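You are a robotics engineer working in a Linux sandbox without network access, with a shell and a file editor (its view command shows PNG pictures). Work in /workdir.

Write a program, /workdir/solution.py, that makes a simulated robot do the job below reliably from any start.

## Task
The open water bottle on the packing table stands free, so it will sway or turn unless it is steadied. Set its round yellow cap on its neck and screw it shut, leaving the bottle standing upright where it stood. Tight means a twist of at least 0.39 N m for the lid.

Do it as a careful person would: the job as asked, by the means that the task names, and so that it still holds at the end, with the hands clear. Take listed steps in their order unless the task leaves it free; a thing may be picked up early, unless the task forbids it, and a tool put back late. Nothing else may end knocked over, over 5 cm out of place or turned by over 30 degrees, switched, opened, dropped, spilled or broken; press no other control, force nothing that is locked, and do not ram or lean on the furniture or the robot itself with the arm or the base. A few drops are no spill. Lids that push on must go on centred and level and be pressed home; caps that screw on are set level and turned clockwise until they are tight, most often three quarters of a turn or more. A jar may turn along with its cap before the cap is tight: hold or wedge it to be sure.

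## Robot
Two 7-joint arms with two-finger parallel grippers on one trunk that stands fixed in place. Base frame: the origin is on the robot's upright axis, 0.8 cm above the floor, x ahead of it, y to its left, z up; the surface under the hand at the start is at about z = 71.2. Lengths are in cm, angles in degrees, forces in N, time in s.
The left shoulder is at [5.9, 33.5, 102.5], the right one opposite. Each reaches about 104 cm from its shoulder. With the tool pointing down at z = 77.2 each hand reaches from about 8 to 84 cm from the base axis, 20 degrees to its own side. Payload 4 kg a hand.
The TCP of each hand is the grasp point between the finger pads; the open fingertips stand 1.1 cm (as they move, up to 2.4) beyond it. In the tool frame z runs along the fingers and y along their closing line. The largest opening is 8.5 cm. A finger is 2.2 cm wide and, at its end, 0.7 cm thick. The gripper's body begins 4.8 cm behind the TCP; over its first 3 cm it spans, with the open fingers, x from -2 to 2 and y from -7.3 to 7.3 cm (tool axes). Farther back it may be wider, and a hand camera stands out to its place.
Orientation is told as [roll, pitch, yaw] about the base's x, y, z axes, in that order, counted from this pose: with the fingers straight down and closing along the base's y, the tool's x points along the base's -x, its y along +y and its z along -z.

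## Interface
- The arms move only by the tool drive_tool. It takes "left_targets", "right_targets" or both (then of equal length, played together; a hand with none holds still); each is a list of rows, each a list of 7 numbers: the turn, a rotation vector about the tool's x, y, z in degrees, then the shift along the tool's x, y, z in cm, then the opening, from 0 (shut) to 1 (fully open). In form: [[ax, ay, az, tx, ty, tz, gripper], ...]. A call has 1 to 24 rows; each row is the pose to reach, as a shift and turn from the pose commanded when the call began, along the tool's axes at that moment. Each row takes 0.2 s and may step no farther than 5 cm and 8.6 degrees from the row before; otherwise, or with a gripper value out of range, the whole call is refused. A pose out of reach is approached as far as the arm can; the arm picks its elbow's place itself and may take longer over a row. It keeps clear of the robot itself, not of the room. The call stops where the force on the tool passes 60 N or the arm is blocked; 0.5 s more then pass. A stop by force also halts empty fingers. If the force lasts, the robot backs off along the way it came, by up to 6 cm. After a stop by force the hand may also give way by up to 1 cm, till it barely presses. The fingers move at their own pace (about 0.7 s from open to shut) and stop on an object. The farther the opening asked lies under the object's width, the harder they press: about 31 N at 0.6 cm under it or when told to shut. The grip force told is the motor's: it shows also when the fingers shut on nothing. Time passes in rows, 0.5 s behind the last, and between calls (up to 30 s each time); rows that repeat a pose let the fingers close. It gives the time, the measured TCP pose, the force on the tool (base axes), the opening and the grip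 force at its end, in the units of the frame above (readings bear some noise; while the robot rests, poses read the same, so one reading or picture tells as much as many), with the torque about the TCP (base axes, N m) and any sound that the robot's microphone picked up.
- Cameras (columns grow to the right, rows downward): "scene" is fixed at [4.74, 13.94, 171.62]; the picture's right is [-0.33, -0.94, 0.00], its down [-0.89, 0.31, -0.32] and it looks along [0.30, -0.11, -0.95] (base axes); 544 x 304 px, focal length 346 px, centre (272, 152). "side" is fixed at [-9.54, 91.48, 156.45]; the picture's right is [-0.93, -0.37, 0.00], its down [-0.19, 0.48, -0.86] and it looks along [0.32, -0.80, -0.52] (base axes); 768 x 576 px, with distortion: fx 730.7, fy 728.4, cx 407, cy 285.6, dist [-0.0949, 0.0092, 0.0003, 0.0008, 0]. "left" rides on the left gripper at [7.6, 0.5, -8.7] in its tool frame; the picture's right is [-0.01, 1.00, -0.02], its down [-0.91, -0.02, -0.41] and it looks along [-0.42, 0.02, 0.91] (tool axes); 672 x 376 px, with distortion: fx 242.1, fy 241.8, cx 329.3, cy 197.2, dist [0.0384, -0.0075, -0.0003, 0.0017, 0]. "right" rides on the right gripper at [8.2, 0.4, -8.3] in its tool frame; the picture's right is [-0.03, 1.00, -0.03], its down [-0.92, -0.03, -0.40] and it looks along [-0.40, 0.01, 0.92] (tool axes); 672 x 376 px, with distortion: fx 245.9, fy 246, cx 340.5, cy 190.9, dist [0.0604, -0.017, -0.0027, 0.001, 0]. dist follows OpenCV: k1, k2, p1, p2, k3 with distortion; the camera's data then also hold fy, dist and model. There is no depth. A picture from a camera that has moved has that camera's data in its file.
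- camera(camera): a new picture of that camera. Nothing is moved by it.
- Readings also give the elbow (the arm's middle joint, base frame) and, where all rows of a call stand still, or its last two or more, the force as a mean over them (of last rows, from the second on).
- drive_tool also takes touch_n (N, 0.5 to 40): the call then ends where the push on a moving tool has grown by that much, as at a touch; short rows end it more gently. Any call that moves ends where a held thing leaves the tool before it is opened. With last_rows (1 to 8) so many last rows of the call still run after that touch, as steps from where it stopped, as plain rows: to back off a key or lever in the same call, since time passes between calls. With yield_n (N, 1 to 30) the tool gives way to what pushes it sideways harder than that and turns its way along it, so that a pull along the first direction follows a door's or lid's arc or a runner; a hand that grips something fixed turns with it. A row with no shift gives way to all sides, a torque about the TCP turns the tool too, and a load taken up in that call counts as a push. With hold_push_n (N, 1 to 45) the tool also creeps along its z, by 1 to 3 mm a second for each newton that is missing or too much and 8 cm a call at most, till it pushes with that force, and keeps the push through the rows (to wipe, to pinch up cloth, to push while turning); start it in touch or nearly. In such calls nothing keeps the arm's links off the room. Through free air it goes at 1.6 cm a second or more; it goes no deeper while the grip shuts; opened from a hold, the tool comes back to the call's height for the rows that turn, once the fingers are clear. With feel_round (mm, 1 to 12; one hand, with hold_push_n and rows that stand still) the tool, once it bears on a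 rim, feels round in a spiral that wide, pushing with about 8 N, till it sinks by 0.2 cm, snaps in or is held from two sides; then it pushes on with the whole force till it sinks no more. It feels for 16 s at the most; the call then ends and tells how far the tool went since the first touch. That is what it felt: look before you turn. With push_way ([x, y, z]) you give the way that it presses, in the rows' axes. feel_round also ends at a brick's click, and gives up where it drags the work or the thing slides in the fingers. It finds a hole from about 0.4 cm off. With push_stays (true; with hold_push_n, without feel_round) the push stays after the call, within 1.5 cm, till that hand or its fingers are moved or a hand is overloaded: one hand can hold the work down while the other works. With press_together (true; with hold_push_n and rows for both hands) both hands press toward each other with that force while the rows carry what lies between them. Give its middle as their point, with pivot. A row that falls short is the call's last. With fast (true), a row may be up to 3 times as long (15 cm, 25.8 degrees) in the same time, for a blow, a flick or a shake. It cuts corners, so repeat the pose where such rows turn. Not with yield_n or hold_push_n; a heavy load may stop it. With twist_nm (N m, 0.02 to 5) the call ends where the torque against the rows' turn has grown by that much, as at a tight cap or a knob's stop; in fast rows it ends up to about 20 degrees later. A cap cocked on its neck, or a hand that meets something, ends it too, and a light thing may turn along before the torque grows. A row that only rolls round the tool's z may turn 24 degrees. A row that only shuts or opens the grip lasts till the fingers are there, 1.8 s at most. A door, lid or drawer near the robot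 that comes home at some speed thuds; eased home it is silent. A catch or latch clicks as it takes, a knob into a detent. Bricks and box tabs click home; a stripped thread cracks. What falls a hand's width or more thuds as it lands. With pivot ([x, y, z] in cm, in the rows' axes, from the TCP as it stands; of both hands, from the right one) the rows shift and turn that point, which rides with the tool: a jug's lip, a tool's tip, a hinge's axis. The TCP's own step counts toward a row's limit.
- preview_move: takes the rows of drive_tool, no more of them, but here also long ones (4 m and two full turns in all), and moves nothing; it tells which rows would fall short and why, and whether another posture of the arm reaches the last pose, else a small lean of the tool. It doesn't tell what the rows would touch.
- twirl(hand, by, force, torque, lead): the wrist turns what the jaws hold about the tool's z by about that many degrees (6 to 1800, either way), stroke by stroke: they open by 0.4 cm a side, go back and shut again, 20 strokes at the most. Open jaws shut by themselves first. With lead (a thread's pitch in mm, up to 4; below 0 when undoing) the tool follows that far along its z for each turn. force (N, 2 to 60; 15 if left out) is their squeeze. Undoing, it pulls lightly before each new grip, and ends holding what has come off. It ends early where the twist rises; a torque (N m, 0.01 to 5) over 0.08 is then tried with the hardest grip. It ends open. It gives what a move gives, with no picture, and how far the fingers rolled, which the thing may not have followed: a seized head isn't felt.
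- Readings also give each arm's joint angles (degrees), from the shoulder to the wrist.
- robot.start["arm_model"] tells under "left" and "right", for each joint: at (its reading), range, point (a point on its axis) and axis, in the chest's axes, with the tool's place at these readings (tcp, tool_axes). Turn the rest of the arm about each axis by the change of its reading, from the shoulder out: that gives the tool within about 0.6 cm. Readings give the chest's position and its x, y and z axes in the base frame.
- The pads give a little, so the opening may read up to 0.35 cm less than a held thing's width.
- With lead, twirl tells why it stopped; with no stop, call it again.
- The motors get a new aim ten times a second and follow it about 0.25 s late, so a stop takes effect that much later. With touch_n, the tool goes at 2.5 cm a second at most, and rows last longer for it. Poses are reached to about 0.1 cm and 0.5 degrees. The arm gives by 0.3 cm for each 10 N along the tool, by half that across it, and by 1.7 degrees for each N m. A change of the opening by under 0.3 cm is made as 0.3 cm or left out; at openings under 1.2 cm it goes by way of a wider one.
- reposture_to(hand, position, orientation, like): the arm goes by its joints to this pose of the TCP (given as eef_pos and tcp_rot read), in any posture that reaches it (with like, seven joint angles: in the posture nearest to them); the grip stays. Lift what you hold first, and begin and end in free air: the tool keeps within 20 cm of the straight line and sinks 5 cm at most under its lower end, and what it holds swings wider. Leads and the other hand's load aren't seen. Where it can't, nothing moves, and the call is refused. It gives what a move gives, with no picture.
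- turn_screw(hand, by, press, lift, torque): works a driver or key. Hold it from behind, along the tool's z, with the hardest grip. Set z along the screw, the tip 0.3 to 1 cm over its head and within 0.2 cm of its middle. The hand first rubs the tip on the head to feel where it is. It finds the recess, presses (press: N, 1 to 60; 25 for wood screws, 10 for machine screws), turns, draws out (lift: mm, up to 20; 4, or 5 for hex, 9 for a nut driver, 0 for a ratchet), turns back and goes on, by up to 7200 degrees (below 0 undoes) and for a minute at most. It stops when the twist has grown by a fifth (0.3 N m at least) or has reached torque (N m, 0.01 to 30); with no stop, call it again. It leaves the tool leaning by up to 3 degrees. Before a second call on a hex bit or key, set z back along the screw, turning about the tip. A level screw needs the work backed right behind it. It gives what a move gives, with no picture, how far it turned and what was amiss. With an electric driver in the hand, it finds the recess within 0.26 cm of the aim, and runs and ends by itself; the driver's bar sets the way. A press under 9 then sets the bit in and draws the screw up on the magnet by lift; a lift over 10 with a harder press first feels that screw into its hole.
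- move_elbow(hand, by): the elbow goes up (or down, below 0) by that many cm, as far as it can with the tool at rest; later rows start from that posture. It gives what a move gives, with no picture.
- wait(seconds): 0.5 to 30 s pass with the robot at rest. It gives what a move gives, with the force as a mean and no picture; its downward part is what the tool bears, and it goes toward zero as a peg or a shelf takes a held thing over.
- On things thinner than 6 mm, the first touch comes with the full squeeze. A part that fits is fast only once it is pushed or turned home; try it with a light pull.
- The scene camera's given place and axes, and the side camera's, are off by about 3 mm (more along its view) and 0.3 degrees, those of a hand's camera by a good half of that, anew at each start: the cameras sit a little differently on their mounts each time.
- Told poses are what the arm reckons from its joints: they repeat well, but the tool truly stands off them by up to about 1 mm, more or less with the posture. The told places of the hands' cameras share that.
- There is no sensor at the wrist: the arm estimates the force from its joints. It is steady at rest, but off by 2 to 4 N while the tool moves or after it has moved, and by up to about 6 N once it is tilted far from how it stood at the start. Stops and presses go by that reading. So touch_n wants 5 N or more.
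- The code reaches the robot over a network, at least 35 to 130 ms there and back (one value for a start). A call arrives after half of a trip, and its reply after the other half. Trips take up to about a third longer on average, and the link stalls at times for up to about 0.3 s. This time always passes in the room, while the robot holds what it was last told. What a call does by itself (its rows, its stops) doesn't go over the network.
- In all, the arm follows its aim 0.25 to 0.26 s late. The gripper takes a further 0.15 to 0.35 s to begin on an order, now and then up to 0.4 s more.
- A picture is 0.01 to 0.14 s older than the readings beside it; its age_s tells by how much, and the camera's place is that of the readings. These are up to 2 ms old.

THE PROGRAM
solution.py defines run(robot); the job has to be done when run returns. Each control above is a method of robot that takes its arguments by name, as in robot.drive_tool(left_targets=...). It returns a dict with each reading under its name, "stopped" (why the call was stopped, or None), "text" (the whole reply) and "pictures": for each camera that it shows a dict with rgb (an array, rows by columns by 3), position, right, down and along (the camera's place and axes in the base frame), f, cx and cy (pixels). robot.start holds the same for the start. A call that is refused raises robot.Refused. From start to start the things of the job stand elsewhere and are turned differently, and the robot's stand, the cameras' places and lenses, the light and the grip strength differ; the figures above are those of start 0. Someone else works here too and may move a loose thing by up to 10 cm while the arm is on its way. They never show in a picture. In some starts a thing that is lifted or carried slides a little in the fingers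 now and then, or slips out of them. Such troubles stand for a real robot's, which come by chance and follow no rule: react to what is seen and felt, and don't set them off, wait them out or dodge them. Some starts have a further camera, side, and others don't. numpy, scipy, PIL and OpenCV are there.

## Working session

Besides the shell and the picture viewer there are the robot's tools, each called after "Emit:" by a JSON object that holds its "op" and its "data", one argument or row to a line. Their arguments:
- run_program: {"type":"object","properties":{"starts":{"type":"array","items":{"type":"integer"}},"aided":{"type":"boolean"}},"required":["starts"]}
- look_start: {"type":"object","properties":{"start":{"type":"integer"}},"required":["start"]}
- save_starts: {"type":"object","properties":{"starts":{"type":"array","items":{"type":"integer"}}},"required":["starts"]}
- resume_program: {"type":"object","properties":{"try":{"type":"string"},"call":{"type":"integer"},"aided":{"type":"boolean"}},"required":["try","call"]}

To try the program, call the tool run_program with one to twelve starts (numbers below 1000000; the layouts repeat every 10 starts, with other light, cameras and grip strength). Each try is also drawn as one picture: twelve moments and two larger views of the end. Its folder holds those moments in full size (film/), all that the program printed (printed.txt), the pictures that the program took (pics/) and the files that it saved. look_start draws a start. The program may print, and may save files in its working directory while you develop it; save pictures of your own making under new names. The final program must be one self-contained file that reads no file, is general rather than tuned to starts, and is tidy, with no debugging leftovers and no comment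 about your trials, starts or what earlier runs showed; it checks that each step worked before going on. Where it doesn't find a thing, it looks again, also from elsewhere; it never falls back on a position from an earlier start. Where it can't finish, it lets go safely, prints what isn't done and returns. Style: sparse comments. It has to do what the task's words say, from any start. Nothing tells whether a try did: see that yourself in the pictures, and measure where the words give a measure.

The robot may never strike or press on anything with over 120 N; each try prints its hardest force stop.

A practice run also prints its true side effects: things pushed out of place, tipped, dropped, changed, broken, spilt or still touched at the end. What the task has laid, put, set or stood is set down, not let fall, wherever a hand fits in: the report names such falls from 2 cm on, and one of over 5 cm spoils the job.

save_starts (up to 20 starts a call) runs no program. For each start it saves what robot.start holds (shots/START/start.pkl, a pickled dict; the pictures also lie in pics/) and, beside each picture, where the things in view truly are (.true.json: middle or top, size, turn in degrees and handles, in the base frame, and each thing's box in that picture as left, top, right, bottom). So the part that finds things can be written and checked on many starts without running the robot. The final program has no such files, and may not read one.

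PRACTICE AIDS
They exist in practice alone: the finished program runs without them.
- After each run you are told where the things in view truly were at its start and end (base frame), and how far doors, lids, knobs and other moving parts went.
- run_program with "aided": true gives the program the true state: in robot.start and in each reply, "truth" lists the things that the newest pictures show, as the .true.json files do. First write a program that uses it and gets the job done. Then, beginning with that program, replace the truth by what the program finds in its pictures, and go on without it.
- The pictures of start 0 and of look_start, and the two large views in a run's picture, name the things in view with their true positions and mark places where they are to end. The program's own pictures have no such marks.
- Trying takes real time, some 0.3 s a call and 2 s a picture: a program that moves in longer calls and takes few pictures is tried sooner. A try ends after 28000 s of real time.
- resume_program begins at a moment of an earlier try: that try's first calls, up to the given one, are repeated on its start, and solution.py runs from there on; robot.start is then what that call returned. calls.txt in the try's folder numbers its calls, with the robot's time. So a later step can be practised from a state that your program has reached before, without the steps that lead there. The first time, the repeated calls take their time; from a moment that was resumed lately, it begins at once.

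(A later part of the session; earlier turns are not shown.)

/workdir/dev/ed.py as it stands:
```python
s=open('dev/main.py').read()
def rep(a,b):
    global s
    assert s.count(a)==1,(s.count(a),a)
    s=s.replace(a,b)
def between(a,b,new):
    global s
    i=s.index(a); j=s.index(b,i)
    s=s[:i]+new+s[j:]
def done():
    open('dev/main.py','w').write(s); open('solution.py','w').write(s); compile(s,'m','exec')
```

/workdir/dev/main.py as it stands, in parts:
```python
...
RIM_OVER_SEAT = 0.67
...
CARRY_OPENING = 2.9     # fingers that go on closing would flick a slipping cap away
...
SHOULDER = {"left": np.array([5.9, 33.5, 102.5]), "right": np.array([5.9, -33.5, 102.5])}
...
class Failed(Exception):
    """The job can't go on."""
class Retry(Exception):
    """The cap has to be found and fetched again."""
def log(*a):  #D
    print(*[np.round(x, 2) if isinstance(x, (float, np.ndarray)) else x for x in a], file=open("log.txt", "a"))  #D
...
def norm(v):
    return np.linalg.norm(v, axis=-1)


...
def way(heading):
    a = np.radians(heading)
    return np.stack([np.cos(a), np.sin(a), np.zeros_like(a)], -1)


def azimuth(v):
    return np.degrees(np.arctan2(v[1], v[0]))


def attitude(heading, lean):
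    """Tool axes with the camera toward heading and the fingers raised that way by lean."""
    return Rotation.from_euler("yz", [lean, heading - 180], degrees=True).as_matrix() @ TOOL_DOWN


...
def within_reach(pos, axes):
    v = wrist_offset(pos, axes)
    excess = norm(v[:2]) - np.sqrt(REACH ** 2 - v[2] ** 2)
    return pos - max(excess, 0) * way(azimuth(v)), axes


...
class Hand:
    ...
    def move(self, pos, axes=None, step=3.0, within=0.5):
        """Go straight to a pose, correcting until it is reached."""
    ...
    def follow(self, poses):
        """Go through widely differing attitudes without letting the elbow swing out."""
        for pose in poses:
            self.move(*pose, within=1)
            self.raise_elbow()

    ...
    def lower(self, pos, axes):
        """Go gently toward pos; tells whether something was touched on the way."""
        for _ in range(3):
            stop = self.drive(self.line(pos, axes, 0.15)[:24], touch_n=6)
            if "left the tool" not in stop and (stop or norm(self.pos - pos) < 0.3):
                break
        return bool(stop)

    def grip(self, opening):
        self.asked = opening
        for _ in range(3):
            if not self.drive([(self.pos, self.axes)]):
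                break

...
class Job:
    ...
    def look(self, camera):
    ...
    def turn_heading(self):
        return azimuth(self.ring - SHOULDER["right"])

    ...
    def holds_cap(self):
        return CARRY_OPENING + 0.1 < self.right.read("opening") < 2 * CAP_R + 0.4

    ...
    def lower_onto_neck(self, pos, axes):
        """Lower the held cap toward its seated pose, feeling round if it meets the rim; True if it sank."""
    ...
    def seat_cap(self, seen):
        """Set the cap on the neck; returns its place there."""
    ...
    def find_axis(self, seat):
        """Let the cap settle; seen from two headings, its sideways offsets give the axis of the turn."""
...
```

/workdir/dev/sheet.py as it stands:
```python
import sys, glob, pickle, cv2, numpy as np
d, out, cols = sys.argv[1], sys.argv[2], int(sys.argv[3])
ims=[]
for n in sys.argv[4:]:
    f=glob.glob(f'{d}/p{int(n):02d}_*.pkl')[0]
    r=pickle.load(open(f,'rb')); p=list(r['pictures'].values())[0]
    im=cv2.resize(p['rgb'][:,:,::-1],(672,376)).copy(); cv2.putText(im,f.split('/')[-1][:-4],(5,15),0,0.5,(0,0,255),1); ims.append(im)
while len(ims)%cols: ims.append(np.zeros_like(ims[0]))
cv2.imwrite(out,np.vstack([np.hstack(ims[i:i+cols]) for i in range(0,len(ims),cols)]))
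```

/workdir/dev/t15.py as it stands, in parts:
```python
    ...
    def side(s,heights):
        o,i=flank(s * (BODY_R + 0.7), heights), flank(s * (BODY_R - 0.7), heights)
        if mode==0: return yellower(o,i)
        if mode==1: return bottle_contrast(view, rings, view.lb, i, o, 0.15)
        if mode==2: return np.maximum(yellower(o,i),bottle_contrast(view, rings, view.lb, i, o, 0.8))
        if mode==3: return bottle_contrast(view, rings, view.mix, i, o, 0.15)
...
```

Emit:
{"op": "run_program", "data": {
  "starts": [1040,2311,3452,4173,5284,6395,7016,8127,9238,10349,11455,12561]
}}

```text
start 1040: the program ran to its end; ended at 141 s after 115 calls; force stops 0; side effects: none; picture: runs/052_start1040/film.png
truly, at the start (base frame, cm): water bottle middle [26.2, 12.2, 83.0], turned 163.0 degrees; storage box rear latch middle [55.5, 18.6, 86.3], turned to 92.0 degrees (shut 0.0, open 120.0); cotton swab pack middle [60.7, -11.6, 78.7], turned 90.0 degrees; lid middle [45.8, -10.4, 73.0], turned 139.0 degrees; cotton swab pack middle [61.4, -4.7, 76.9], turned 90.0 degrees; cotton swab pack middle [62.8, -11.1, 76.9], turned 91.0 degrees; cotton swab pack middle [62.1, -17.5, 76.9], turned 93.0 degrees; cotton swab pack middle [62.0, -23.6, 76.9], turned 93.0 degrees; cotton swab pack middle [61.8, -4.4, 75.1], turned 90.0 degrees; cotton swab pack middle [63.4, -10.6, 75.1], turned 92.0 degrees; cotton swab pack middle [62.3, -28.9, 78.7], turned 93.0 degrees; cotton swab pack middle [63.4, -16.8, 75.1], turned 93.0 degrees; cotton swab pack middle [62.8, -22.9, 75.1], turned 93.0 degrees; cotton swab pack middle [64.4, -9.5, 73.3], turned 92.0 degrees; cotton swab pack middle [64.5, -15.7, 73.3], turned 93.0 degrees; cotton swab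 pack middle [63.6, -3.3, 73.3], turned 91.0 degrees
truly, at the end (base frame, cm): water bottle middle [26.1, 12.2, 83.0], turned 165.0 degrees; lid middle [26.1, 12.2, 93.4], turned -144.0 degrees; sponge middle [46.3, 34.1, 74.0]; storage box rear latch middle [55.5, 18.6, 86.3], turned to 92.0 degrees (shut 0.0, open 120.0); spare zip bag middle [52.0, 8.1, 72.7]; spare zip bag middle [51.9, 8.2, 72.4]; spare zip bag middle [51.7, 7.3, 72.5]; spare zip bag middle [51.8, 7.5, 72.6]; spare zip bag middle [52.2, 7.9, 72.6]; spare zip bag middle [52.3, 7.8, 72.4]; cotton swab middle [58.5, 30.1, 74.4], turned 107.0 degrees; cotton swab middle [59.2, 29.5, 75.2], turned 109.0 degrees; cotton swab middle [59.6, 29.6, 74.1], turned 89.0 degrees; cotton swab middle [61.0, 29.4, 77.3], turned 117.0 degrees; cotton swab middle [61.3, 28.2, 76.5], turned -73.0 degrees; cotton swab middle [60.7, 30.0, 74.7], turned 111.0 degrees
truly, parts that move: storage box rear latch turns from 0 (shut) to 120 (open) degrees: 92 at the start, 92 to 92 on the way, 92 at the end

start 2311: the program ran to its end; ended at 151 s after 115 calls; force stops 0; side effects: none; picture: runs/052_start2311/film.png
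truly, at the start (base frame, cm): water bottle middle [34.2, 18.3, 82.3], turned -6.0 degrees; storage box rear latch middle [64.7, 5.3, 85.6], turned to 92.0 degrees (shut 0.0, open 120.0); sponge middle [58.1, 18.4, 73.3]; card packing tray middle [67.5, 37.0, 74.7], turned 104.0 degrees; cotton swab middle [71.4, 15.5, 76.7], turned 111.0 degrees; cotton swab middle [69.7, 15.8, 74.5], turned 103.0 degrees; cotton swab middle [69.0, 16.5, 73.7], turned 101.0 degrees; cotton swab middle [71.6, 14.3, 75.8], turned -79.0 degrees; cotton swab middle [72.4, 13.8, 76.4], turned 86.0 degrees; cotton swab middle [70.0, 15.9, 73.4], turned 83.0 degrees; cotton swab middle [73.2, 18.5, 74.9], turned -134.0 degrees; cotton swab middle [71.2, 16.1, 74.0], turned 104.0 degrees; cotton swab middle [71.1, 18.9, 73.0], turned 162.0 degrees; cotton swab middle [72.2, 13.2, 75.8], turned 109.0 degrees; cotton swab middle [71.7, 13.6, 74.9], turned 112.0 degrees; cotton swab middle [72.7, 17.7, 74.2], turned -162.0 degrees
truly, at the end (base frame, cm): water bottle middle [34.4, 18.3, 82.3], turned -15.0 degrees; lid middle [34.4, 18.3, 92.7], turned 141.0 degrees; sponge middle [58.1, 18.4, 73.3]; storage box rear latch middle [64.7, 5.3, 85.6], turned to 92.0 degrees (shut 0.0, open 120.0); card packing tray middle [67.5, 37.0, 74.7], turned 104.0 degrees; cotton swab middle [69.0, 16.5, 73.7], turned 101.0 degrees; cotton swab middle [69.7, 15.8, 74.5], turned 103.0 degrees; cotton swab middle [71.4, 15.5, 76.7], turned 111.0 degrees; spare zip bag middle [60.0, -4.7, 72.0]; spare zip bag middle [59.9, -4.6, 71.8]; spare zip bag middle [59.8, -5.2, 71.9]; spare zip bag middle [59.7, -5.4, 71.8]; spare zip bag middle [60.2, -4.9, 71.9]; cotton swab middle [70.0, 15.9, 73.4],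 turned 83.0 degrees; spare zip bag middle [60.3, -5.0, 71.7]; cotton swab middle [71.6, 14.3, 75.8], turned -79.0 degrees
truly, parts that move: storage box rear latch turns from 0 (shut) to 120 (open) degrees: 92 at the start, 92 to 92 on the way, 92 at the end

start 3452: the program ran to its end; ended at 141 s after 109 calls; force stops 0; side effects: none; picture: runs/052_start3452/film.png
truly, at the start (base frame, cm): water bottle middle [38.2, 30.0, 81.8], turned -159.0 degrees; storage box rear latch middle [61.4, 12.2, 85.1], turned to 92.0 degrees (shut 0.0, open 120.0); lid middle [40.9, -9.2, 71.8], turned 51.0 degrees; spare zip bag middle [56.5, 1.4, 71.3]; spare zip bag middle [56.6, 1.6, 71.4]; spare zip bag middle [56.9, 2.2, 71.5]; spare zip bag middle [57.0, 1.9, 71.4]; spare zip bag middle [56.8, 2.3, 71.2]; spare zip bag middle [57.1, 1.8, 71.2]; cotton swab pack middle [63.0, -11.3, 75.6], turned 85.0 degrees
truly, at the end (base frame, cm): water bottle middle [38.3, 30.0, 81.8], turned -158.0 degrees; lid middle [38.3, 30.0, 92.2], turned 142.0 degrees; sponge middle [52.3, 31.5, 72.8]; storage box rear latch middle [61.4, 12.2, 85.1], turned to 92.0 degrees (shut 0.0, open 120.0); card packing tray middle [64.7, 45.1, 74.1], turned 87.0 degrees; cotton swab middle [65.6, 23.4, 73.2], turned 101.0 degrees; cotton swab middle [66.3, 22.7, 73.9], turned 103.0 degrees; cotton swab middle [68.0, 22.4, 76.1], turned 112.0 degrees; cotton swab middle [66.6, 22.8, 72.9], turned 83.0 degrees; cotton swab middle [68.2, 21.2, 75.3], turned -78.0 degrees; cotton swab middle [69.0, 20.8, 75.8], turned 87.0 degrees; cotton swab middle [67.8, 23.0, 73.5], turned 105.0 degrees; cotton swab middle [67.6, 25.9, 72.5], turned 162.0 degrees; cotton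 swab middle [68.9, 20.2, 75.3], turned 110.0 degrees; cotton swab middle [68.3, 20.6, 74.4], turned 113.0 degrees; cotton swab middle [67.8, 23.2, 72.8], turned -103.0 degrees
truly, parts that move: storage box rear latch turns from 0 (shut) to 120 (open) degrees: 92 at the start, 92 to 92 on the way, 92 at the end

start 4173: the program ran to its end; ended at 140 s after 113 calls; force stops 0; side effects: none; picture: runs/052_start4173/film.png
truly, at the start (base frame, cm): water bottle middle [53.8, 15.4, 82.6], turned -174.0 degrees
truly, at the end (base frame, cm): water bottle middle [53.9, 15.4, 82.6], turned -170.0 degrees; lid middle [53.9, 15.4, 93.0], turned -156.0 degrees; sponge middle [69.1, 29.5, 73.6]; storage box rear latch middle [79.3, 16.3, 86.0], turned to 92.0 degrees (shut 0.0, open 120.0); cotton swab middle [81.5, 28.1, 74.0], turned 111.0 degrees; cotton swab middle [82.3, 27.5, 74.8], turned 113.0 degrees; spare zip bag middle [76.5, 5.6, 72.3]; spare zip bag middle [76.4, 5.7, 72.1]; spare zip bag middle [76.4, 5.0, 72.3]; spare zip bag middle [76.3, 4.8, 72.1]; spare zip bag middle [76.7, 5.5, 72.2]; spare zip bag middle [76.9, 5.4, 72.0]; cotton swab middle [82.7, 27.6, 73.8], turned 93.0 degrees; cotton swab middle [84.1, 27.5, 77.0], turned 121.0 degrees; cotton swab middle [83.2, 30.8, 73.3], turned 172.0 degrees; cotton swab middle [83.8, 28.0, 74.3], turned 114.0 degrees
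truly, parts that move: storage box rear latch turns from 0 (shut) to 120 (open) degrees: 92 at the start, 92 to 92 on the way, 92 at the end

start 5284: the program ran to its end; ended at 151 s after 114 calls; force stops 0; side effects: none; picture: runs/052_start5284/film.png
truly, at the start (base frame, cm): water bottle middle [50.1, 17.3, 82.8], turned 15.0 degrees; storage box rear latch middle [62.8, 10.7, 86.2], turned to 92.0 degrees (shut 0.0, open 120.0); sponge middle [57.4, 26.4, 73.8]; lid middle [38.9, -13.3, 72.8], turned 33.0 degrees; cotton swab middle [69.5, 20.8, 77.2], turned 111.0 degrees; cotton swab pack middle [64.3, -19.8, 78.5], turned 83.0 degrees; cotton swab pack middle [64.2, -13.0, 76.7], turned 89.0 degrees; cotton swab middle [67.8, 21.2, 75.0], turned 102.0 degrees; cotton swab middle [69.7, 19.7, 76.3], turned -79.0 degrees; cotton swab middle [67.1, 21.9, 74.2], turned 100.0 degrees; cotton swab middle [70.5, 19.2, 76.9], turned 86.0 degrees; cotton swab middle [70.3, 18.6, 76.3], turned 109.0 degrees; storage box middle [80.2, 22.7, 84.8], turned 103.0 degrees; cotton swab middle [68.1, 21.3, 74.0], turned 83.0 degrees; cotton swab middle [71.9, 19.7, 76.8], turned 142.0 degrees; cotton swab middle [69.8, 19.0, 75.4], turned 112.0 degrees
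truly, at the end (base frame, cm): water bottle middle [50.2, 17.3, 82.8], turned 13.0 degrees; lid middle [50.2, 17.3, 93.2], turned 112.0 degrees; sponge middle [57.4, 26.4, 73.8]; storage box rear latch middle [62.8, 10.7, 86.2], turned to 92.0 degrees (shut 0.0, open 120.0); cotton swab middle [67.1, 21.9, 74.2], turned 100.0 degrees; cotton swab middle [67.8, 21.2, 75.0], turned 102.0 degrees; cotton swab middle [68.1, 21.3, 74.0], turned 83.0 degrees; cotton swab middle [69.5, 20.8, 77.2], turned 111.0 degrees; cotton swab middle [69.2, 24.3, 73.5], turned 161.0 degrees; cotton swab middle [69.3, 21.4, 74.5], turned 104.0 degrees; cotton swab middle [69.7, 19.7, 76.3], turned -79.0 degrees; cotton swab middle [69.3, 21.6, 73.9], turned -104.0 degrees; cotton swab middle [69.2, 22.3, 73.1], turned 85.0 degrees; cotton swab middle [69.8, 19.0, 75.4], turned 112.0 degrees; cotton swab middle [70.5, 19.2, 76.9], turned 86.0 degrees; cotton swab middle [70.8, 23.0, 74.7], turned -162.0 degrees
truly, parts that move: storage box rear latch turns from 0 (shut) to 120 (open) degrees: 92 at the start, 92 to 92 on the way, 92 at the end

start 6395: the program ran to its end; ended at 248 s after 170 calls; force stops 0; side effects: none; picture: runs/052_start6395/film.png
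truly, at the start (base frame, cm): water bottle middle [74.5, 14.9, 82.3], turned -31.0 degrees
truly, at the end (base frame, cm): water bottle middle [74.6, 14.9, 82.3], turned -32.0 degrees; lid middle [74.6, 14.5, 93.6], turned 146.0 degrees; sponge middle [85.1, 19.7, 73.3]; storage box rear latch middle [94.0, 3.6, 85.6], turned to 92.0 degrees (shut 0.0, open 120.0); card packing tray middle [97.0, 36.6, 74.7], turned 87.0 degrees; cotton swab middle [98.0, 14.8, 73.7], turned 102.0 degrees; cotton swab middle [98.7, 14.2, 74.5], turned 104.0 degrees; cotton swab middle [99.1, 14.2, 73.4], turned 84.0 degrees; cotton swab middle [100.1, 17.3, 73.0], turned 163.0 degrees; cotton swab middle [100.5, 13.9, 76.7], turned 112.0 degrees; cotton swab middle [100.3, 14.5, 74.0], turned 105.0 degrees; cotton swab middle [100.1, 15.3, 72.6], turned 87.0 degrees; cotton swab middle [100.3, 14.6, 73.4], turned -103.0 degrees; cotton swab middle [100.7, 12.7, 75.8], turned -78.0 degrees; cotton swab middle [102.2, 17.0, 74.9], turned -133.0 degrees; cotton swab middle [101.8, 16.1, 74.2], turned -161.0 degrees
truly, parts that move: storage box rear latch turns from 0 (shut) to 120 (open) degrees: 92 at the start, 92 to 92 on the way, 92 at the end
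Not done: the cap isn't screwed tight, because the cap couldn't be turned over onto the neck.

start 7016: the program ran to its end; ended at 129 s after 107 calls; force stops 0; side effects: none; picture: runs/052_start7016/film.png
truly, at the start (base frame, cm): water bottle middle [37.2, -4.0, 82.7], turned -140.0 degrees; storage box rear latch middle [60.0, 9.3, 86.0], turned to 92.0 degrees (shut 0.0, open 120.0); cotton swab pack middle [61.8, -21.2, 78.3], turned 84.0 degrees; cotton swab pack middle [61.5, -38.6, 78.3], turned 87.0 degrees; cotton swab pack middle [61.7, -33.3, 76.5], turned 87.0 degrees; cotton swab pack middle [62.6, -27.2, 76.5], turned 87.0 degrees; cotton swab pack middle [63.9, -21.0, 76.5], turned 85.0 degrees; cotton swab pack middle [62.5, -39.5, 76.5], turned 87.0 degrees; cotton swab pack middle [62.6, -32.7, 74.7], turned 87.0 degrees; cotton swab pack middle [63.9, -26.7, 74.7], turned 87.0 degrees; cotton swab pack middle [63.3, -14.4, 76.5], turned 84.0 degrees; cotton swab pack middle [64.6, -20.6, 74.7], turned 86.0 degrees; cotton swab pack middle [63.6, -39.0, 74.7], turned 87.0 degrees; lid middle [46.6, -11.1, 72.7], turned 137.0 degrees; cotton swab pack middle [63.8, -31.8, 72.9], turned 87.0 degrees; cotton swab pack middle [65.1, -25.7, 72.9], turned 86.0 degrees
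truly, at the end (base frame, cm): water bottle middle [37.4, -4.2, 82.7], turned -138.0 degrees; lid middle [37.4, -4.2, 93.0], turned -116.0 degrees; storage box rear latch middle [60.0, 9.3, 86.0], turned to 92.0 degrees (shut 0.0, open 120.0); spare zip bag middle [55.3, -0.7, 72.4]; spare zip bag middle [55.0, -1.5, 72.2]; spare zip bag middle [55.3, -0.6, 72.1]; spare zip bag middle [55.1, -1.3, 72.3]; sponge middle [51.4, 23.4, 73.7]; spare zip bag middle [55.5, -0.9, 72.2]; spare zip bag middle [55.6, -1.0, 72.1]; cotton swab pack middle [63.3, -14.4, 76.5], turned 84.0 degrees; cotton swab pack middle [63.7, -14.2, 74.7], turned 84.0 degrees; cotton swab pack middle [61.8, -21.2, 78.3], turned 84.0 degrees; cotton swab pack middle [65.6, -13.3, 72.9], turned 84.0 degrees; cotton swab pack middle [63.9, -21.0, 76.5], turned 85.0 degrees; cotton swab pack middle [64.6, -20.6, 74.7], turned 86.0 degrees
truly, parts that move: storage box rear latch turns from 0 (shut) to 120 (open) degrees: 92 at the start, 92 to 92 on the way, 92 at the end

start 8127: the program ran to its end; ended at 151 s after 119 calls; force stops 0; side effects: none; picture: runs/052_start8127/film.png
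truly, at the start (base frame, cm): water bottle middle [72.1, 8.0, 82.7], turned -121.0 degrees
truly, at the end (base frame, cm): water bottle middle [72.1, 8.0, 82.7], turned -125.0 degrees; lid middle [72.1, 8.0, 93.0], turned -173.0 degrees; sponge middle [81.5, 31.1, 73.7]; storage box rear latch middle [91.9, 16.4, 86.0], turned to 92.0 degrees (shut 0.0, open 120.0); spare zip bag middle [88.8, 5.8, 72.4]; spare zip bag middle [88.7, 5.9, 72.1]; spare zip bag middle [88.5, 5.0, 72.2]; spare zip bag middle [88.6, 5.2, 72.3]; spare zip bag middle [89.0, 5.6, 72.2]; spare zip bag middle [89.1, 5.5, 72.1]; cotton swab middle [94.5, 28.0, 74.1], turned 109.0 degrees; cotton swab middle [95.3, 27.5, 74.8], turned 111.0 degrees; cotton swab middle [95.7, 27.6, 73.8], turned 91.0 degrees; cotton swab middle [97.1, 27.4, 77.0], turned 119.0 degrees; cotton swab middle [97.4, 26.2, 76.2], turned -71.0 degrees; cotton swab middle [97.6, 25.6, 75.3], turned 121.0 degrees
truly, parts that move: storage box rear latch turns from 0 (shut) to 120 (open) degrees: 92 at the start, 92 to 92 on the way, 92 at the end

start 9238: the program ran to its end; ended at 135 s after 112 calls; force stops 0; side effects: none; picture: runs/052_start9238/film.png
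truly, at the start (base frame, cm): water bottle middle [47.7, 5.2, 81.9], turned -152.0 degrees; storage box rear latch middle [62.6, 22.6, 85.3], turned to 92.0 degrees (shut 0.0, open 120.0); cotton swab middle [68.0, 33.5, 76.3], turned 118.0 degrees; cotton swab middle [70.0, 28.4, 76.1], turned 158.0 degrees; cotton swab middle [69.2, 31.9, 76.0], turned 93.0 degrees; cotton swab middle [68.3, 32.3, 75.4], turned -72.0 degrees; cotton swab middle [69.1, 31.3, 75.4], turned 116.0 degrees; cotton swab middle [66.2, 33.6, 74.1], turned 110.0 degrees; sponge middle [51.6, 43.1, 72.9]; cotton swab middle [65.5, 34.2, 73.3], turned 108.0 degrees; cotton swab middle [68.5, 31.6, 74.5], turned 119.0 degrees; cotton swab middle [70.5, 32.6, 75.9], turned 149.0 degrees; spare zip bag middle [59.2, 12.1, 71.6]; cotton swab middle [70.7, 32.3, 75.6], turned -104.0 degrees; cotton swab middle [70.2, 30.8, 74.9], turned -137.0 degrees; cotton swab middle [70.9, 30.5, 75.3], turned 103.0 degrees
truly, at the end (base frame, cm): water bottle middle [47.6, 5.1, 81.9], turned -152.0 degrees; lid middle [47.6, 5.1, 92.3], turned -162.0 degrees; storage box rear latch middle [62.6, 22.6, 85.3], turned to 92.0 degrees (shut 0.0, open 120.0); spare zip bag middle [59.2, 12.1, 71.6]; spare zip bag middle [58.9, 11.3, 71.4]; spare zip bag middle [59.1, 12.2, 71.4]; spare zip bag middle [59.0, 11.5, 71.6]; spare zip bag middle [59.4, 11.9, 71.5]; spare zip bag middle [59.5, 11.8, 71.3]; cotton swab middle [70.4, 24.0, 74.3], turned 105.0 degrees; cotton swab middle [69.3, 26.0, 72.9], turned 115.0 degrees; cotton swab middle [71.0, 24.3, 74.5], turned 148.0 degrees; cotton swab middle [70.5, 25.4, 73.8], turned 82.0 degrees; sponge middle [51.6, 43.1, 72.9]; cotton swab middle [71.0,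 23.7, 73.0], turned 98.0 degrees; cotton swab middle [71.9, 24.4, 74.8], turned 134.0 degrees
truly, parts that move: storage box rear latch turns from 0 (shut) to 120 (open) degrees: 92 at the start, 92 to 92 on the way, 92 at the end

start 10349: the program ran to its end; ended at 143 s after 107 calls; force stops 0; side effects: none; picture: runs/052_start10349/film.png
truly, at the start (base frame, cm): water bottle middle [32.9, 8.8, 83.6], turned 65.0 degrees; lid middle [51.5, -6.5, 73.6], turned 62.0 degrees; cotton swab pack middle [69.2, -14.8, 79.3], turned 94.0 degrees; storage box rear latch middle [62.0, 14.9, 86.9], turned to 92.0 degrees (shut 0.0, open 120.0); cotton swab pack middle [69.5, -7.9, 77.5], turned 94.0 degrees; cotton swab pack middle [71.3, -14.2, 77.5], turned 95.0 degrees; cotton swab pack middle [71.0, -20.6, 77.5], turned 97.0 degrees; spare zip bag middle [59.0, 3.4, 73.1]; spare zip bag middle [59.1, 3.6, 73.2]; spare zip bag middle [59.2, 4.2, 73.3]; cotton swab pack middle [69.8, -7.5, 75.7], turned 94.0 degrees; spare zip bag middle [59.5, 4.1, 73.2]; spare zip bag middle [59.1, 4.3, 73.0]; spare zip bag middle [59.6, 4.0, 73.0]; cotton swab pack middle [71.8, -13.7, 75.7], turned 96.0 degrees; cotton swab pack middle [71.3, -26.7, 77.5], turned 97.0 degrees
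truly, at the end (base frame, cm): water bottle middle [32.8, 8.7, 83.6], turned 64.0 degrees; lid middle [32.8, 8.7, 94.0], turned 150.0 degrees; sponge middle [51.6, 31.9, 74.6]; storage box rear latch middle [62.0, 14.9, 86.9], turned to 92.0 degrees (shut 0.0, open 120.0); spare zip bag middle [59.2, 4.2, 73.3]; spare zip bag middle [59.1, 4.3, 73.0]; spare zip bag middle [59.0, 3.4, 73.1]; spare zip bag middle [59.1, 3.6, 73.2]; spare zip bag middle [59.5, 4.1, 73.2]; cotton swab middle [64.2, 26.7, 75.0], turned 111.0 degrees; spare zip bag middle [59.6, 4.0, 73.0]; cotton swab middle [66.8, 26.1, 77.9], turned 121.0 degrees; cotton swab middle [69.1, 21.2, 77.8], turned 161.0 degrees; cotton swab middle [68.0, 29.4, 76.2], turned -124.0 degrees; cotton swab middle [69.3, 25.5, 77.5], turned 153.0 degrees; cotton swab middle [69.6, 25.1, 77.3], turned -101.0 degrees
truly, parts that move: storage box rear latch turns from 0 (shut) to 120 (open) degrees: 92 at the start, 92 to 92 on the way, 92 at the end

start 11455: the program ran to its end; ended at 154 s after 125 calls; force stops 0; side effects: none; picture: runs/052_start11455/film.png
truly, at the start (base frame, cm): water bottle middle [74.5, 14.9, 83.1], turned -31.0 degrees
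truly, at the end (base frame, cm): water bottle middle [74.7, 14.9, 83.1], turned -32.0 degrees; lid middle [74.7, 14.9, 93.5], turned -130.0 degrees; sponge middle [85.1, 19.7, 74.1]; storage box rear latch middle [94.0, 3.6, 86.5], turned to 92.0 degrees (shut 0.0, open 120.0); card packing tray middle [97.0, 36.6, 75.5], turned 87.0 degrees; cotton swab middle [98.0, 14.8, 74.5], turned 102.0 degrees; cotton swab middle [98.7, 14.2, 75.3], turned 104.0 degrees; cotton swab middle [100.5, 13.9, 77.5], turned 112.0 degrees; cotton swab middle [99.1, 14.2, 74.3], turned 84.0 degrees; cotton swab middle [100.7, 12.7, 76.6], turned -78.0 degrees; cotton swab middle [100.1, 17.3, 73.8], turned 163.0 degrees; cotton swab middle [101.5, 12.2, 77.2], turned 87.0 degrees; cotton swab middle [101.4, 11.6, 76.6], turned 111.0 degrees; cotton swab middle [100.3, 14.5, 74.8], turned 105.0 degrees; cotton swab middle [100.8, 12.0, 75.7], turned 113.0 degrees; cotton swab middle [100.1, 15.3, 73.4], turned 87.0 degrees
truly, parts that move: storage box rear latch turns from 0 (shut) to 120 (open) degrees: 92 at the start, 92 to 92 on the way, 92 at the end

start 12561: the program ran to its end; ended at 132 s after 102 calls; force stops 0; side effects: none; picture: runs/052_start12561/film.png
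truly, at the start (base frame, cm): water bottle middle [34.2, 18.3, 82.0], turned -6.0 degrees; storage box rear latch middle [64.7, 5.3, 85.3], turned to 92.0 degrees (shut 0.0, open 120.0); lid middle [44.7, -19.5, 72.0], turned 47.0 degrees; spare zip bag middle [60.0, -4.7, 71.7]; spare zip bag middle [59.8, -5.2, 71.6]; spare zip bag middle [59.7, -5.4, 71.5]; spare zip bag middle [60.2, -4.9, 71.6]; spare zip bag middle [59.9, -4.6, 71.4]; spare zip bag middle [60.3, -5.0, 71.4]; cotton swab pack middle [67.0, -17.8, 75.9], turned 85.0 degrees; cotton swab pack middle [66.4, -25.2, 77.7], turned 83.0 degrees
truly, at the end (base frame, cm): water bottle middle [34.2, 18.3, 82.0], turned -6.0 degrees; lid middle [34.2, 18.3, 92.4], turned 154.0 degrees; sponge middle [58.1, 18.4, 73.0]; storage box rear latch middle [64.7, 5.3, 85.3], turned to 92.0 degrees (shut 0.0, open 120.0); card packing tray middle [67.5, 37.0, 74.4], turned 104.0 degrees; cotton swab middle [69.0, 16.5, 73.4], turned 101.0 degrees; cotton swab middle [69.7, 15.8, 74.2], turned 103.0 degrees; cotton swab middle [71.4, 15.5, 76.3], turned 111.0 degrees; spare zip bag middle [60.0, -4.7, 71.7]; spare zip bag middle [59.9, -4.6, 71.4]; spare zip bag middle [59.8, -5.2, 71.6]; spare zip bag middle [59.7, -5.4, 71.5]; spare zip bag middle [60.2, -4.9, 71.6]; spare zip bag middle [60.3, -5.0, 71.4]; cotton swab middle [70.0, 15.9, 73.1], turned 83.0 degrees; cotton swab middle [71.6, 14.3, 75.5], turned -79.0 degrees
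truly, parts that move: storage box rear latch turns from 0 (shut) to 120 (open) degrees: 92 at the start, 92 to 92 on the way, 92 at the end
```

View /workdir/runs/052_start6395/film.png

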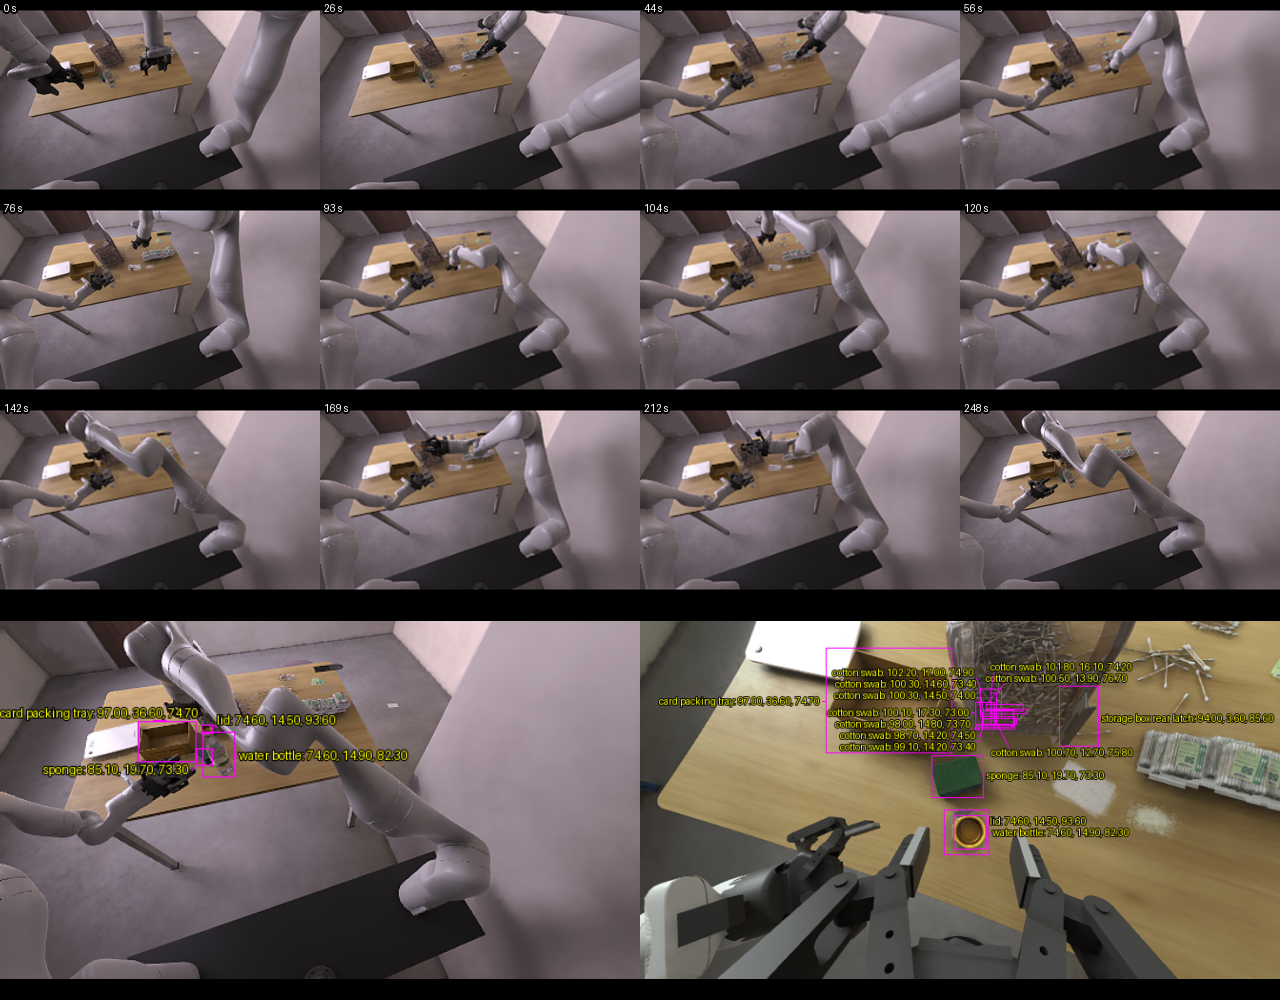

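```bash
cd /workdir && cp solution.py dev/final_v1.py; ls runs/052_start6395/pics | tail -8 | tr '\n' ' '; sed -n '95,150p' runs/052_start6395/calls.txt | cut -c1-170
```

```text
114_right.json 114_right.png 118_right.json 118_right.png 121_right.json 121_right.png 125_right.json 125_right.png 95 117.5 s drive_tool
96 117.7 s camera
97 119.7 s drive_tool
98 119.8 s camera
99 120.8 s drive_tool
100 124.5 s drive_tool
101 125.3 s drive_tool
102 125.4 s camera
103 127.6 s drive_tool
104 127.8 s camera
105 129.0 s drive_tool
106 131.4 s drive_tool
107 133.4 s drive_tool
108 133.5 s camera
109 134.6 s drive_tool
110 135.4 s drive_tool
111 139.1 s drive_tool
112 140.5 s drive_tool
113 142.3 s drive_tool
114 143.2 s move_elbow
115 145.0 s drive_tool
116 145.9 s move_elbow
117 147.8 s drive_tool
118 149.4 s move_elbow
119 150.8 s drive_tool
120 151.7 s move_elbow
121 153.0 s drive_tool
122 155.6 s move_elbow
123 156.8 s drive_tool
124 158.2 s move_elbow
125 159.9 s drive_tool
126 161.1 s drive_tool
127 162.2 s drive_tool
128 163.4 s move_elbow
129 165.0 s drive_tool
130 166.0 s move_elbow
131 169.2 s drive_tool
132 170.2 s move_elbow
133 173.5 s drive_tool
134 174.7 s move_elbow
135 176.2 s drive_tool
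136 177.5 s move_elbow
137 178.6 s drive_tool
138 179.4 s drive_tool
139 181.8 s drive_tool
140 183.3 s drive_tool
141 200.3 s drive_tool
142 201.5 s drive_tool
143 202.5 s move_elbow
144 204.1 s drive_tool
145 205.0 s move_elbow
146 208.2 s drive_tool
147 209.2 s move_elbow
148 212.2 s drive_tool
149 213.5 s move_elbow
150 215.7 s drive_tool
```

```bash
cd /workdir && ls dev/final_v1.py && cp dev/main.py solution.py
```

```text
dev/final_v1.py
```

Emit:
{"op": "run_program", "data": {
  "starts": [6395],
  "aided": true
}}

```text
start 6395: the program ran to its end; ended at 163 s after 119 calls; force stops 0; side effects: none; picture: runs/053_start6395/film.png
truly, at the start (base frame, cm): water bottle middle [74.5, 14.9, 82.3], turned -31.0 degrees
truly, at the end (base frame, cm): water bottle middle [74.5, 14.8, 82.3], turned -36.0 degrees; lid middle [74.5, 14.8, 92.7], turned -131.0 degrees; sponge middle [85.1, 19.7, 73.3]; storage box rear latch middle [94.0, 3.6, 85.6], turned to 92.0 degrees (shut 0.0, open 120.0); card packing tray middle [97.0, 36.6, 74.7], turned 87.0 degrees; cotton swab middle [98.0, 14.8, 73.7], turned 102.0 degrees; cotton swab middle [98.7, 14.2, 74.5], turned 104.0 degrees; cotton swab middle [100.5, 13.9, 76.7], turned 112.0 degrees; cotton swab middle [99.1, 14.2, 73.4], turned 84.0 degrees; cotton swab middle [100.7, 12.7, 75.8], turned -78.0 degrees; cotton swab middle [100.1, 17.3, 73.0], turned 163.0 degrees; cotton swab middle [101.5, 12.2, 76.4], turned 87.0 degrees; cotton swab middle [100.3, 14.5, 74.0], turned 105.0 degrees; cotton swab middle [101.4, 11.6, 75.8], turned 111.0 degrees; cotton swab middle [100.1, 15.3, 72.6], turned 87.0 degrees; cotton swab middle [100.8, 12.0, 74.9], turned 113.0 degrees
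truly, parts that move: storage box rear latch turns from 0 (shut) to 120 (open) degrees: 92 at the start, 92 to 92 on the way, 92 at the end
```

```bash
cd /workdir && d=$(ls -d runs/*_start6395 | tail -1); echo $d; grep -n 'RETRY' $d/log.txt; awk '/^held/{c=1} c' $d/log.txt | head -40 | sed -E 's/ +/ /g; s/\[-?[0-9]+, -?[0-9]+, -?[0-9]+, -?[0-9]+, -?[0-9]+, -?[0-9]+, -?[0-9]+\]//' | cut -c1-130
```

```text
runs/053_start6395
held [ 0.01 0.04 -0.03]
 73.0 r [74.18 14.76 97.04] e 0.07 o 3.12 18.3  
 73.9 r [74.16 14.76 96.35] e 0.09 o 3.12 17.6  
 74.7 r [74.18 14.9 96.27] e 0.12 o 3.12 17.9  
 75.6 r [74.17 14.77 96.3 ] e 0.04 o 3.12 17.8  
 78.9 r [74.23 14.76 95.1 ] e 1.1 o 3.12 17.9  stopped in row 13 (right hand): the force on the tool changed by as mu 
seat [ 0.04 -0.02 -0. ] [1.3 1.5 0.9]
pic 23 right lower_onto_neck [([74.5, 14.8, 82.3], -32.0, 0), ([74.5, 14.8, 93.0], 134.0, 0)]
 80.5 r [74.23 14.76 95.09] e 0.01 o 4.84 0.1  
pic 24 right sight_cap [([74.5, 14.8, 82.3], -32.0, 0), ([74.5, 14.8, 93.0], 134.0, 0)]
sight [74.8 14.88 93.07] 0.7564589 0.13
 82.9 r [74.49 14.43 95.15] e 0.09 o 4.84 0.0  
pic 25 right sight_cap [([74.5, 14.8, 82.3], -32.0, 0), ([74.5, 14.8, 93.0], 134.0, 0)]
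sight [74.72 15.08 93.07] 0.77218825 0.13
axis [74.56 14.88 93.07] seat-axis [ 0.14 -0.05 0. ] swing 25
 83.9 r [74.3 14.45 95.07] e 0.08 o 4.84 0.1  
 85.1 r [74.31 14.49 95.09] e 0.05 o 3.12 40.9  
 86.3 r [74.21 14.5 95.07] e 0.05 o 3.12 40.9  
twist 10.0 -0.0 -0.05 -0.13 [-0.3 1.1 1.5] 5.72 21.1
 87.6 r [74.16 14.54 95.06] e 0.03 o 3.12 40.4  
twist 20.0 -0.0 -0.12 -0.13 [-0.6 1.3 1.5] 5.72 21.5
 88.8 r [74.14 14.62 95.07] e 0.04 o 3.12 41.4  
twist 30.0 0.06 -0.02 -0.01 [ 0.7 -0.1 -0.4] 5.72 21.4
 90.1 r [74.09 14.73 95.05] e 0.04 o 3.12 40.3  
twist 40.0 -0.0 -0.12 -0.01 [0.4 1. 0.6] 5.72 21.2
 91.3 r [74.08 14.83 95.05] e 0.02 o 3.12 40.7  
twist 50.0 0.06 0.05 -0.01 [ 0.3 0.4 -0.3] 5.72 21.5
 92.8 r [74.08 14.81 95.02] e 0.04 o 4.52 0.0  
 95.0 r [74.25 14.44 95.02] e 0.06 o 4.52 0.0  
 95.8 r [74.35 14.4 95.1 ] e 0.06 o 4.52 0.0  
 97.1 r [74.3 14.49 95.13] e 0.11 o 3.12 40.7  
 98.3 r [74.24 14.5 95.14] e 0.05 o 3.12 40.7  
twist 60.0 0.0 -0.06 -0.07 [-2. 0.4 1. ] 5.72 21.4
 99.6 r [74.17 14.52 95.11] e 0.05 o 3.12 41.0  
twist 70.0 -0.0 -0.06 -0.1 [-2.5 -0.1 1.4] 5.72 21.6
 100.8 r [74.11 14.62 95.11] e 0.03 o 3.12 41.0  
twist 80.0 0.06 -0.04 0.09 [-1. 0.5 1.9] 5.72 21.4
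 102.0 r [74.06 14.69 95.09] e 0.02 o 3.12 40.8  
twist 90.0 -0.0 -0.11 -0.14 [-0.8 1.6 -0.6] 5.72 21.0
 103.3 r [74.07 14.72 95.07] e 0.07 o 3.12 41.0  
```

```bash
cd /workdir && cat > dev/e13.py <<'E'


def run(robot):
    job = Job.__new__(Job)
    job.robot, job.readings = robot, dict(robot.start)
    job.right = right = Hand(robot, "right", job.readings)
    right.asked = 5.5
    level = right.axes
    heading = azimuth(level[:, 2])
    level, half, rolled = attitude(heading, 90) @ Rotation.from_rotvec(np.outer((0, 90, 180), Z), True).as_matrix()
    beside = right.pos - (RIM_OVER_SEAT - 0.25) * Z
    log("NOTE", heading, beside, beside + 1.5 * way(heading))
    over, clear = beside + 5 * Z, beside + 14 * Z - 6 * way(heading)
    job.look("right")
    right.grip(CARRY_OPENING)
    job.look("right")
    right.follow([(over, level), (clear, level), (clear, half), (clear, rolled), (over, rolled)])
    job.look("right")
    print(job.lower_onto_neck(beside + 0.25 * Z, rolled))
E
cat dev/main.py dev/e13.py > solution.py
```

```text
(no output)
```

Emit:
{"op": "resume_program", "data": {
  "try": "052_start6395",
  "call": 125,
  "aided": true
}}

```text
start 6395: the program ran to its end; ended at 203 s after 24 calls; force stops 0; side effects: water bottle is still touched; water bottle/cap is still touched; picture: runs/054_start6395/film.png
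truly, at the start (base frame, cm): water bottle middle [74.5, 14.9, 82.3], turned -31.0 degrees
truly, at the end (base frame, cm): water bottle middle [74.6, 14.8, 82.3], turned -32.0 degrees; lid middle [74.6, 14.3, 93.6], turned -9.0 degrees; sponge middle [85.1, 19.7, 73.3]; storage box rear latch middle [94.0, 3.6, 85.6], turned to 92.0 degrees (shut 0.0, open 120.0); spare zip bag middle [89.8, -6.1, 71.8]; spare zip bag middle [89.9, -6.2, 72.0]; spare zip bag middle [89.3, -6.8, 71.8]; spare zip bag middle [89.5, -6.7, 71.9]; spare zip bag middle [90.0, -6.5, 71.9]; spare zip bag middle [90.0, -6.6, 71.7]; card packing tray middle [97.0, 36.6, 74.7], turned 87.0 degrees; cotton swab middle [108.9, 17.2, 75.8], turned 92.0 degrees; cotton swab middle [107.5, 5.0, 75.5], turned 100.0 degrees; cotton swab middle [108.0, 5.5, 76.2], turned 110.0 degrees; cotton swab middle [108.9, 17.4, 74.0], turned 89.0 degrees; storage box middle [111.2, 16.0, 84.3], turned 105.0 degrees
truly, parts that move: storage box rear latch turns from 0 (shut) to 120 (open) degrees: 92 at the start, 92 to 92 on the way, 92 at the end
False
```

```bash
cd /workdir && cp dev/final_v1.py solution.py; d=$(ls -d runs/* | tail -1); echo $d; cat $d/log.txt | sed -E 's/ +/ /g; s/\[-?[0-9]+, -?[0-9]+, -?[0-9]+, -?[0-9]+, -?[0-9]+, -?[0-9]+, -?[0-9]+\]//' | cut -c1-130; python dev/sheet.py $d dev/s.png 3 1 2 3 4 5 6
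```

```text
runs/054_start6395
NOTE 69.5 [74.22 13.53 93.1 ] [74.75 14.94 93.1 ]
pic 1 right run [([74.6, 14.9, 82.3], -31.0, 0), ([74.8, 14.8, 93.6], 137.0, 180)]
 161.5 r [74.19 13.53 93.49] e 0.04 o 3.12 19.0  
pic 2 right run [([74.6, 14.9, 82.3], -31.0, 0), ([74.8, 14.9, 93.6], 137.0, 180)]
 162.6 r [74.3 13.55 98.15] e 0.1 o 3.12 18.5  
 165.5 r [ 72.14 7.9 107.13] e 0.04 o 3.12 18.1  
 169.7 r [ 72.14 7.85 107.01] e 0.11 o 3.12 18.2  
 173.9 r [ 72.06 7.97 107.07] e 0.09 o 3.12 17.9  
 176.6 r [74.19 13.53 98.13] e 0.04 o 3.12 17.6  
pic 3 right run [([74.6, 14.9, 82.3], -31.0, 0), ([74.7, 14.7, 97.8], -4.0, 3)]
 179.0 r [74.24 13.56 95.42] e 0.08 o 3.12 17.7  
 179.9 r [74.24 13.44 94.47] e 0.1 o 3.12 17.4  
 180.7 r [74.13 13.6 94.53] e 0.11 o 3.12 17.5  
 181.5 r [74.26 13.53 94.56] e 0.06 o 3.12 17.3  
 184.1 r [74.26 13.58 93.94] e 1.69 o 3.12 17.5  stopped in row 10 (right hand): the force on the tool changed by as mu 
seat [0.04 0.05 0.59] [ 1.5 -0.6 2.2]
pic 4 right lower_onto_neck [([74.6, 14.9, 82.3], -31.0, 0), ([74.7, 14.7, 93.6], -6.0, 3)]
 185.7 r [74.26 13.56 93.94] e 0.02 o 3.12 17.6  
felt [0.04 0.03 0.59] [ 0. -0.5 7.8] None
pic 5 right lower_onto_neck [([74.6, 14.9, 82.3], -31.0, 0), ([74.7, 14.6, 93.6], -6.0, 3)]
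 202.7 r [74.06 13.18 93.9 ] e 0.43 o 3.12 17.5  
felt [-0.16 -0.35 0.55] [ 1.5 1.2 10.5] None
pic 6 right lower_onto_neck [([74.6, 14.8, 82.3], -32.0, 0), ([74.6, 14.3, 93.6], -9.0, 4)]
```

```bash
cd /workdir && python - <<'E'
import sys; sys.path.insert(0,'dev')
from ed import *
between('    def seat_upturned_cap','    def seat_cap(','''    def roll_cap_over(self, seat, heading):
        """With the hand level above it, take the cap off the bottle's mouth and set it back the other way up."""
        right = self.right
        level, half, rolled = attitude(heading, 90) @ Rotation.from_rotvec(np.outer((0, 90, 180), Z), True).as_matrix()
        beside = seat - 1.5 * way(heading)
        over, clear = beside + 5 * Z, beside + 14 * Z - 6 * way(heading)
        rolling = [(over, level), (clear, level), (clear, half), (clear, rolled), (over, rolled)]
        shifts = [np.zeros(3), *0.25 * way(heading + np.array([0, 90, 180, 270]))]

        right.move(beside + (RIM_OVER_SEAT - 0.25) * Z, level, step=1, within=0.1)
        self.look("right")  #D
        right.grip(CARRY_OPENING)
        right.follow(rolling)
        seated = any(self.lower_onto_neck(beside + 0.25 * Z + shift, rolled) for shift in shifts)
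        if seated:
            right.grip(5.5)
        right.follow(rolling[::-1])
        if self.holds_cap():
            right.lower(beside - 0.6 * Z, level)
            raise Failed("the cap couldn't be turned over onto the neck")
        right.grip(5.5)
        return seated

    def seat_upturned_cap(self, seat, pos, axes):
        """Rest the cap on the bottle's mouth, where a level hand can take it again."""
        right = self.right
        right.move(pos + 2 * Z, axes, within=0.1)
        if not (right.lower(pos - 0.6 * Z, axes) and self.holds_cap()):
            raise Retry("the cap didn't come to rest on the bottle's mouth")
        seat = self.find_axis(seat + RIM_OVER_SEAT * Z) - RIM_OVER_SEAT * Z
        # The nearer the bottle, the more the wrist has to come from the side.
        aside = np.interp(norm((seat - SHOULDER["right"])[:2]), (45, 70, 92), (68, 42, 30))
        heading = self.turn_heading() + aside
        over = seat - 1.5 * way(heading) + 5 * Z
        levelling = [within_reach(over, attitude(heading - rest * aside, max(lean, self.lean)))
                     for rest, lean in ((0.7, 15), (0.4, 30), (0.2, 50), (0, 70), (0, 90))]
        right.follow([within_reach(right.pos + 4 * Z, right.axes), *levelling])
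        seated = self.roll_cap_over(seat, heading)
        right.follow([*levelling[::-1], within_reach(pos + 5 * Z, axes)])
        if not seated:
            raise Retry("the cap was lost while it was turned over")
        right.move(pos, axes, step=1, within=0.15)

''')
done()
E
cat dev/main.py dev/e10.py > solution.py
```

```text
(no output)
```

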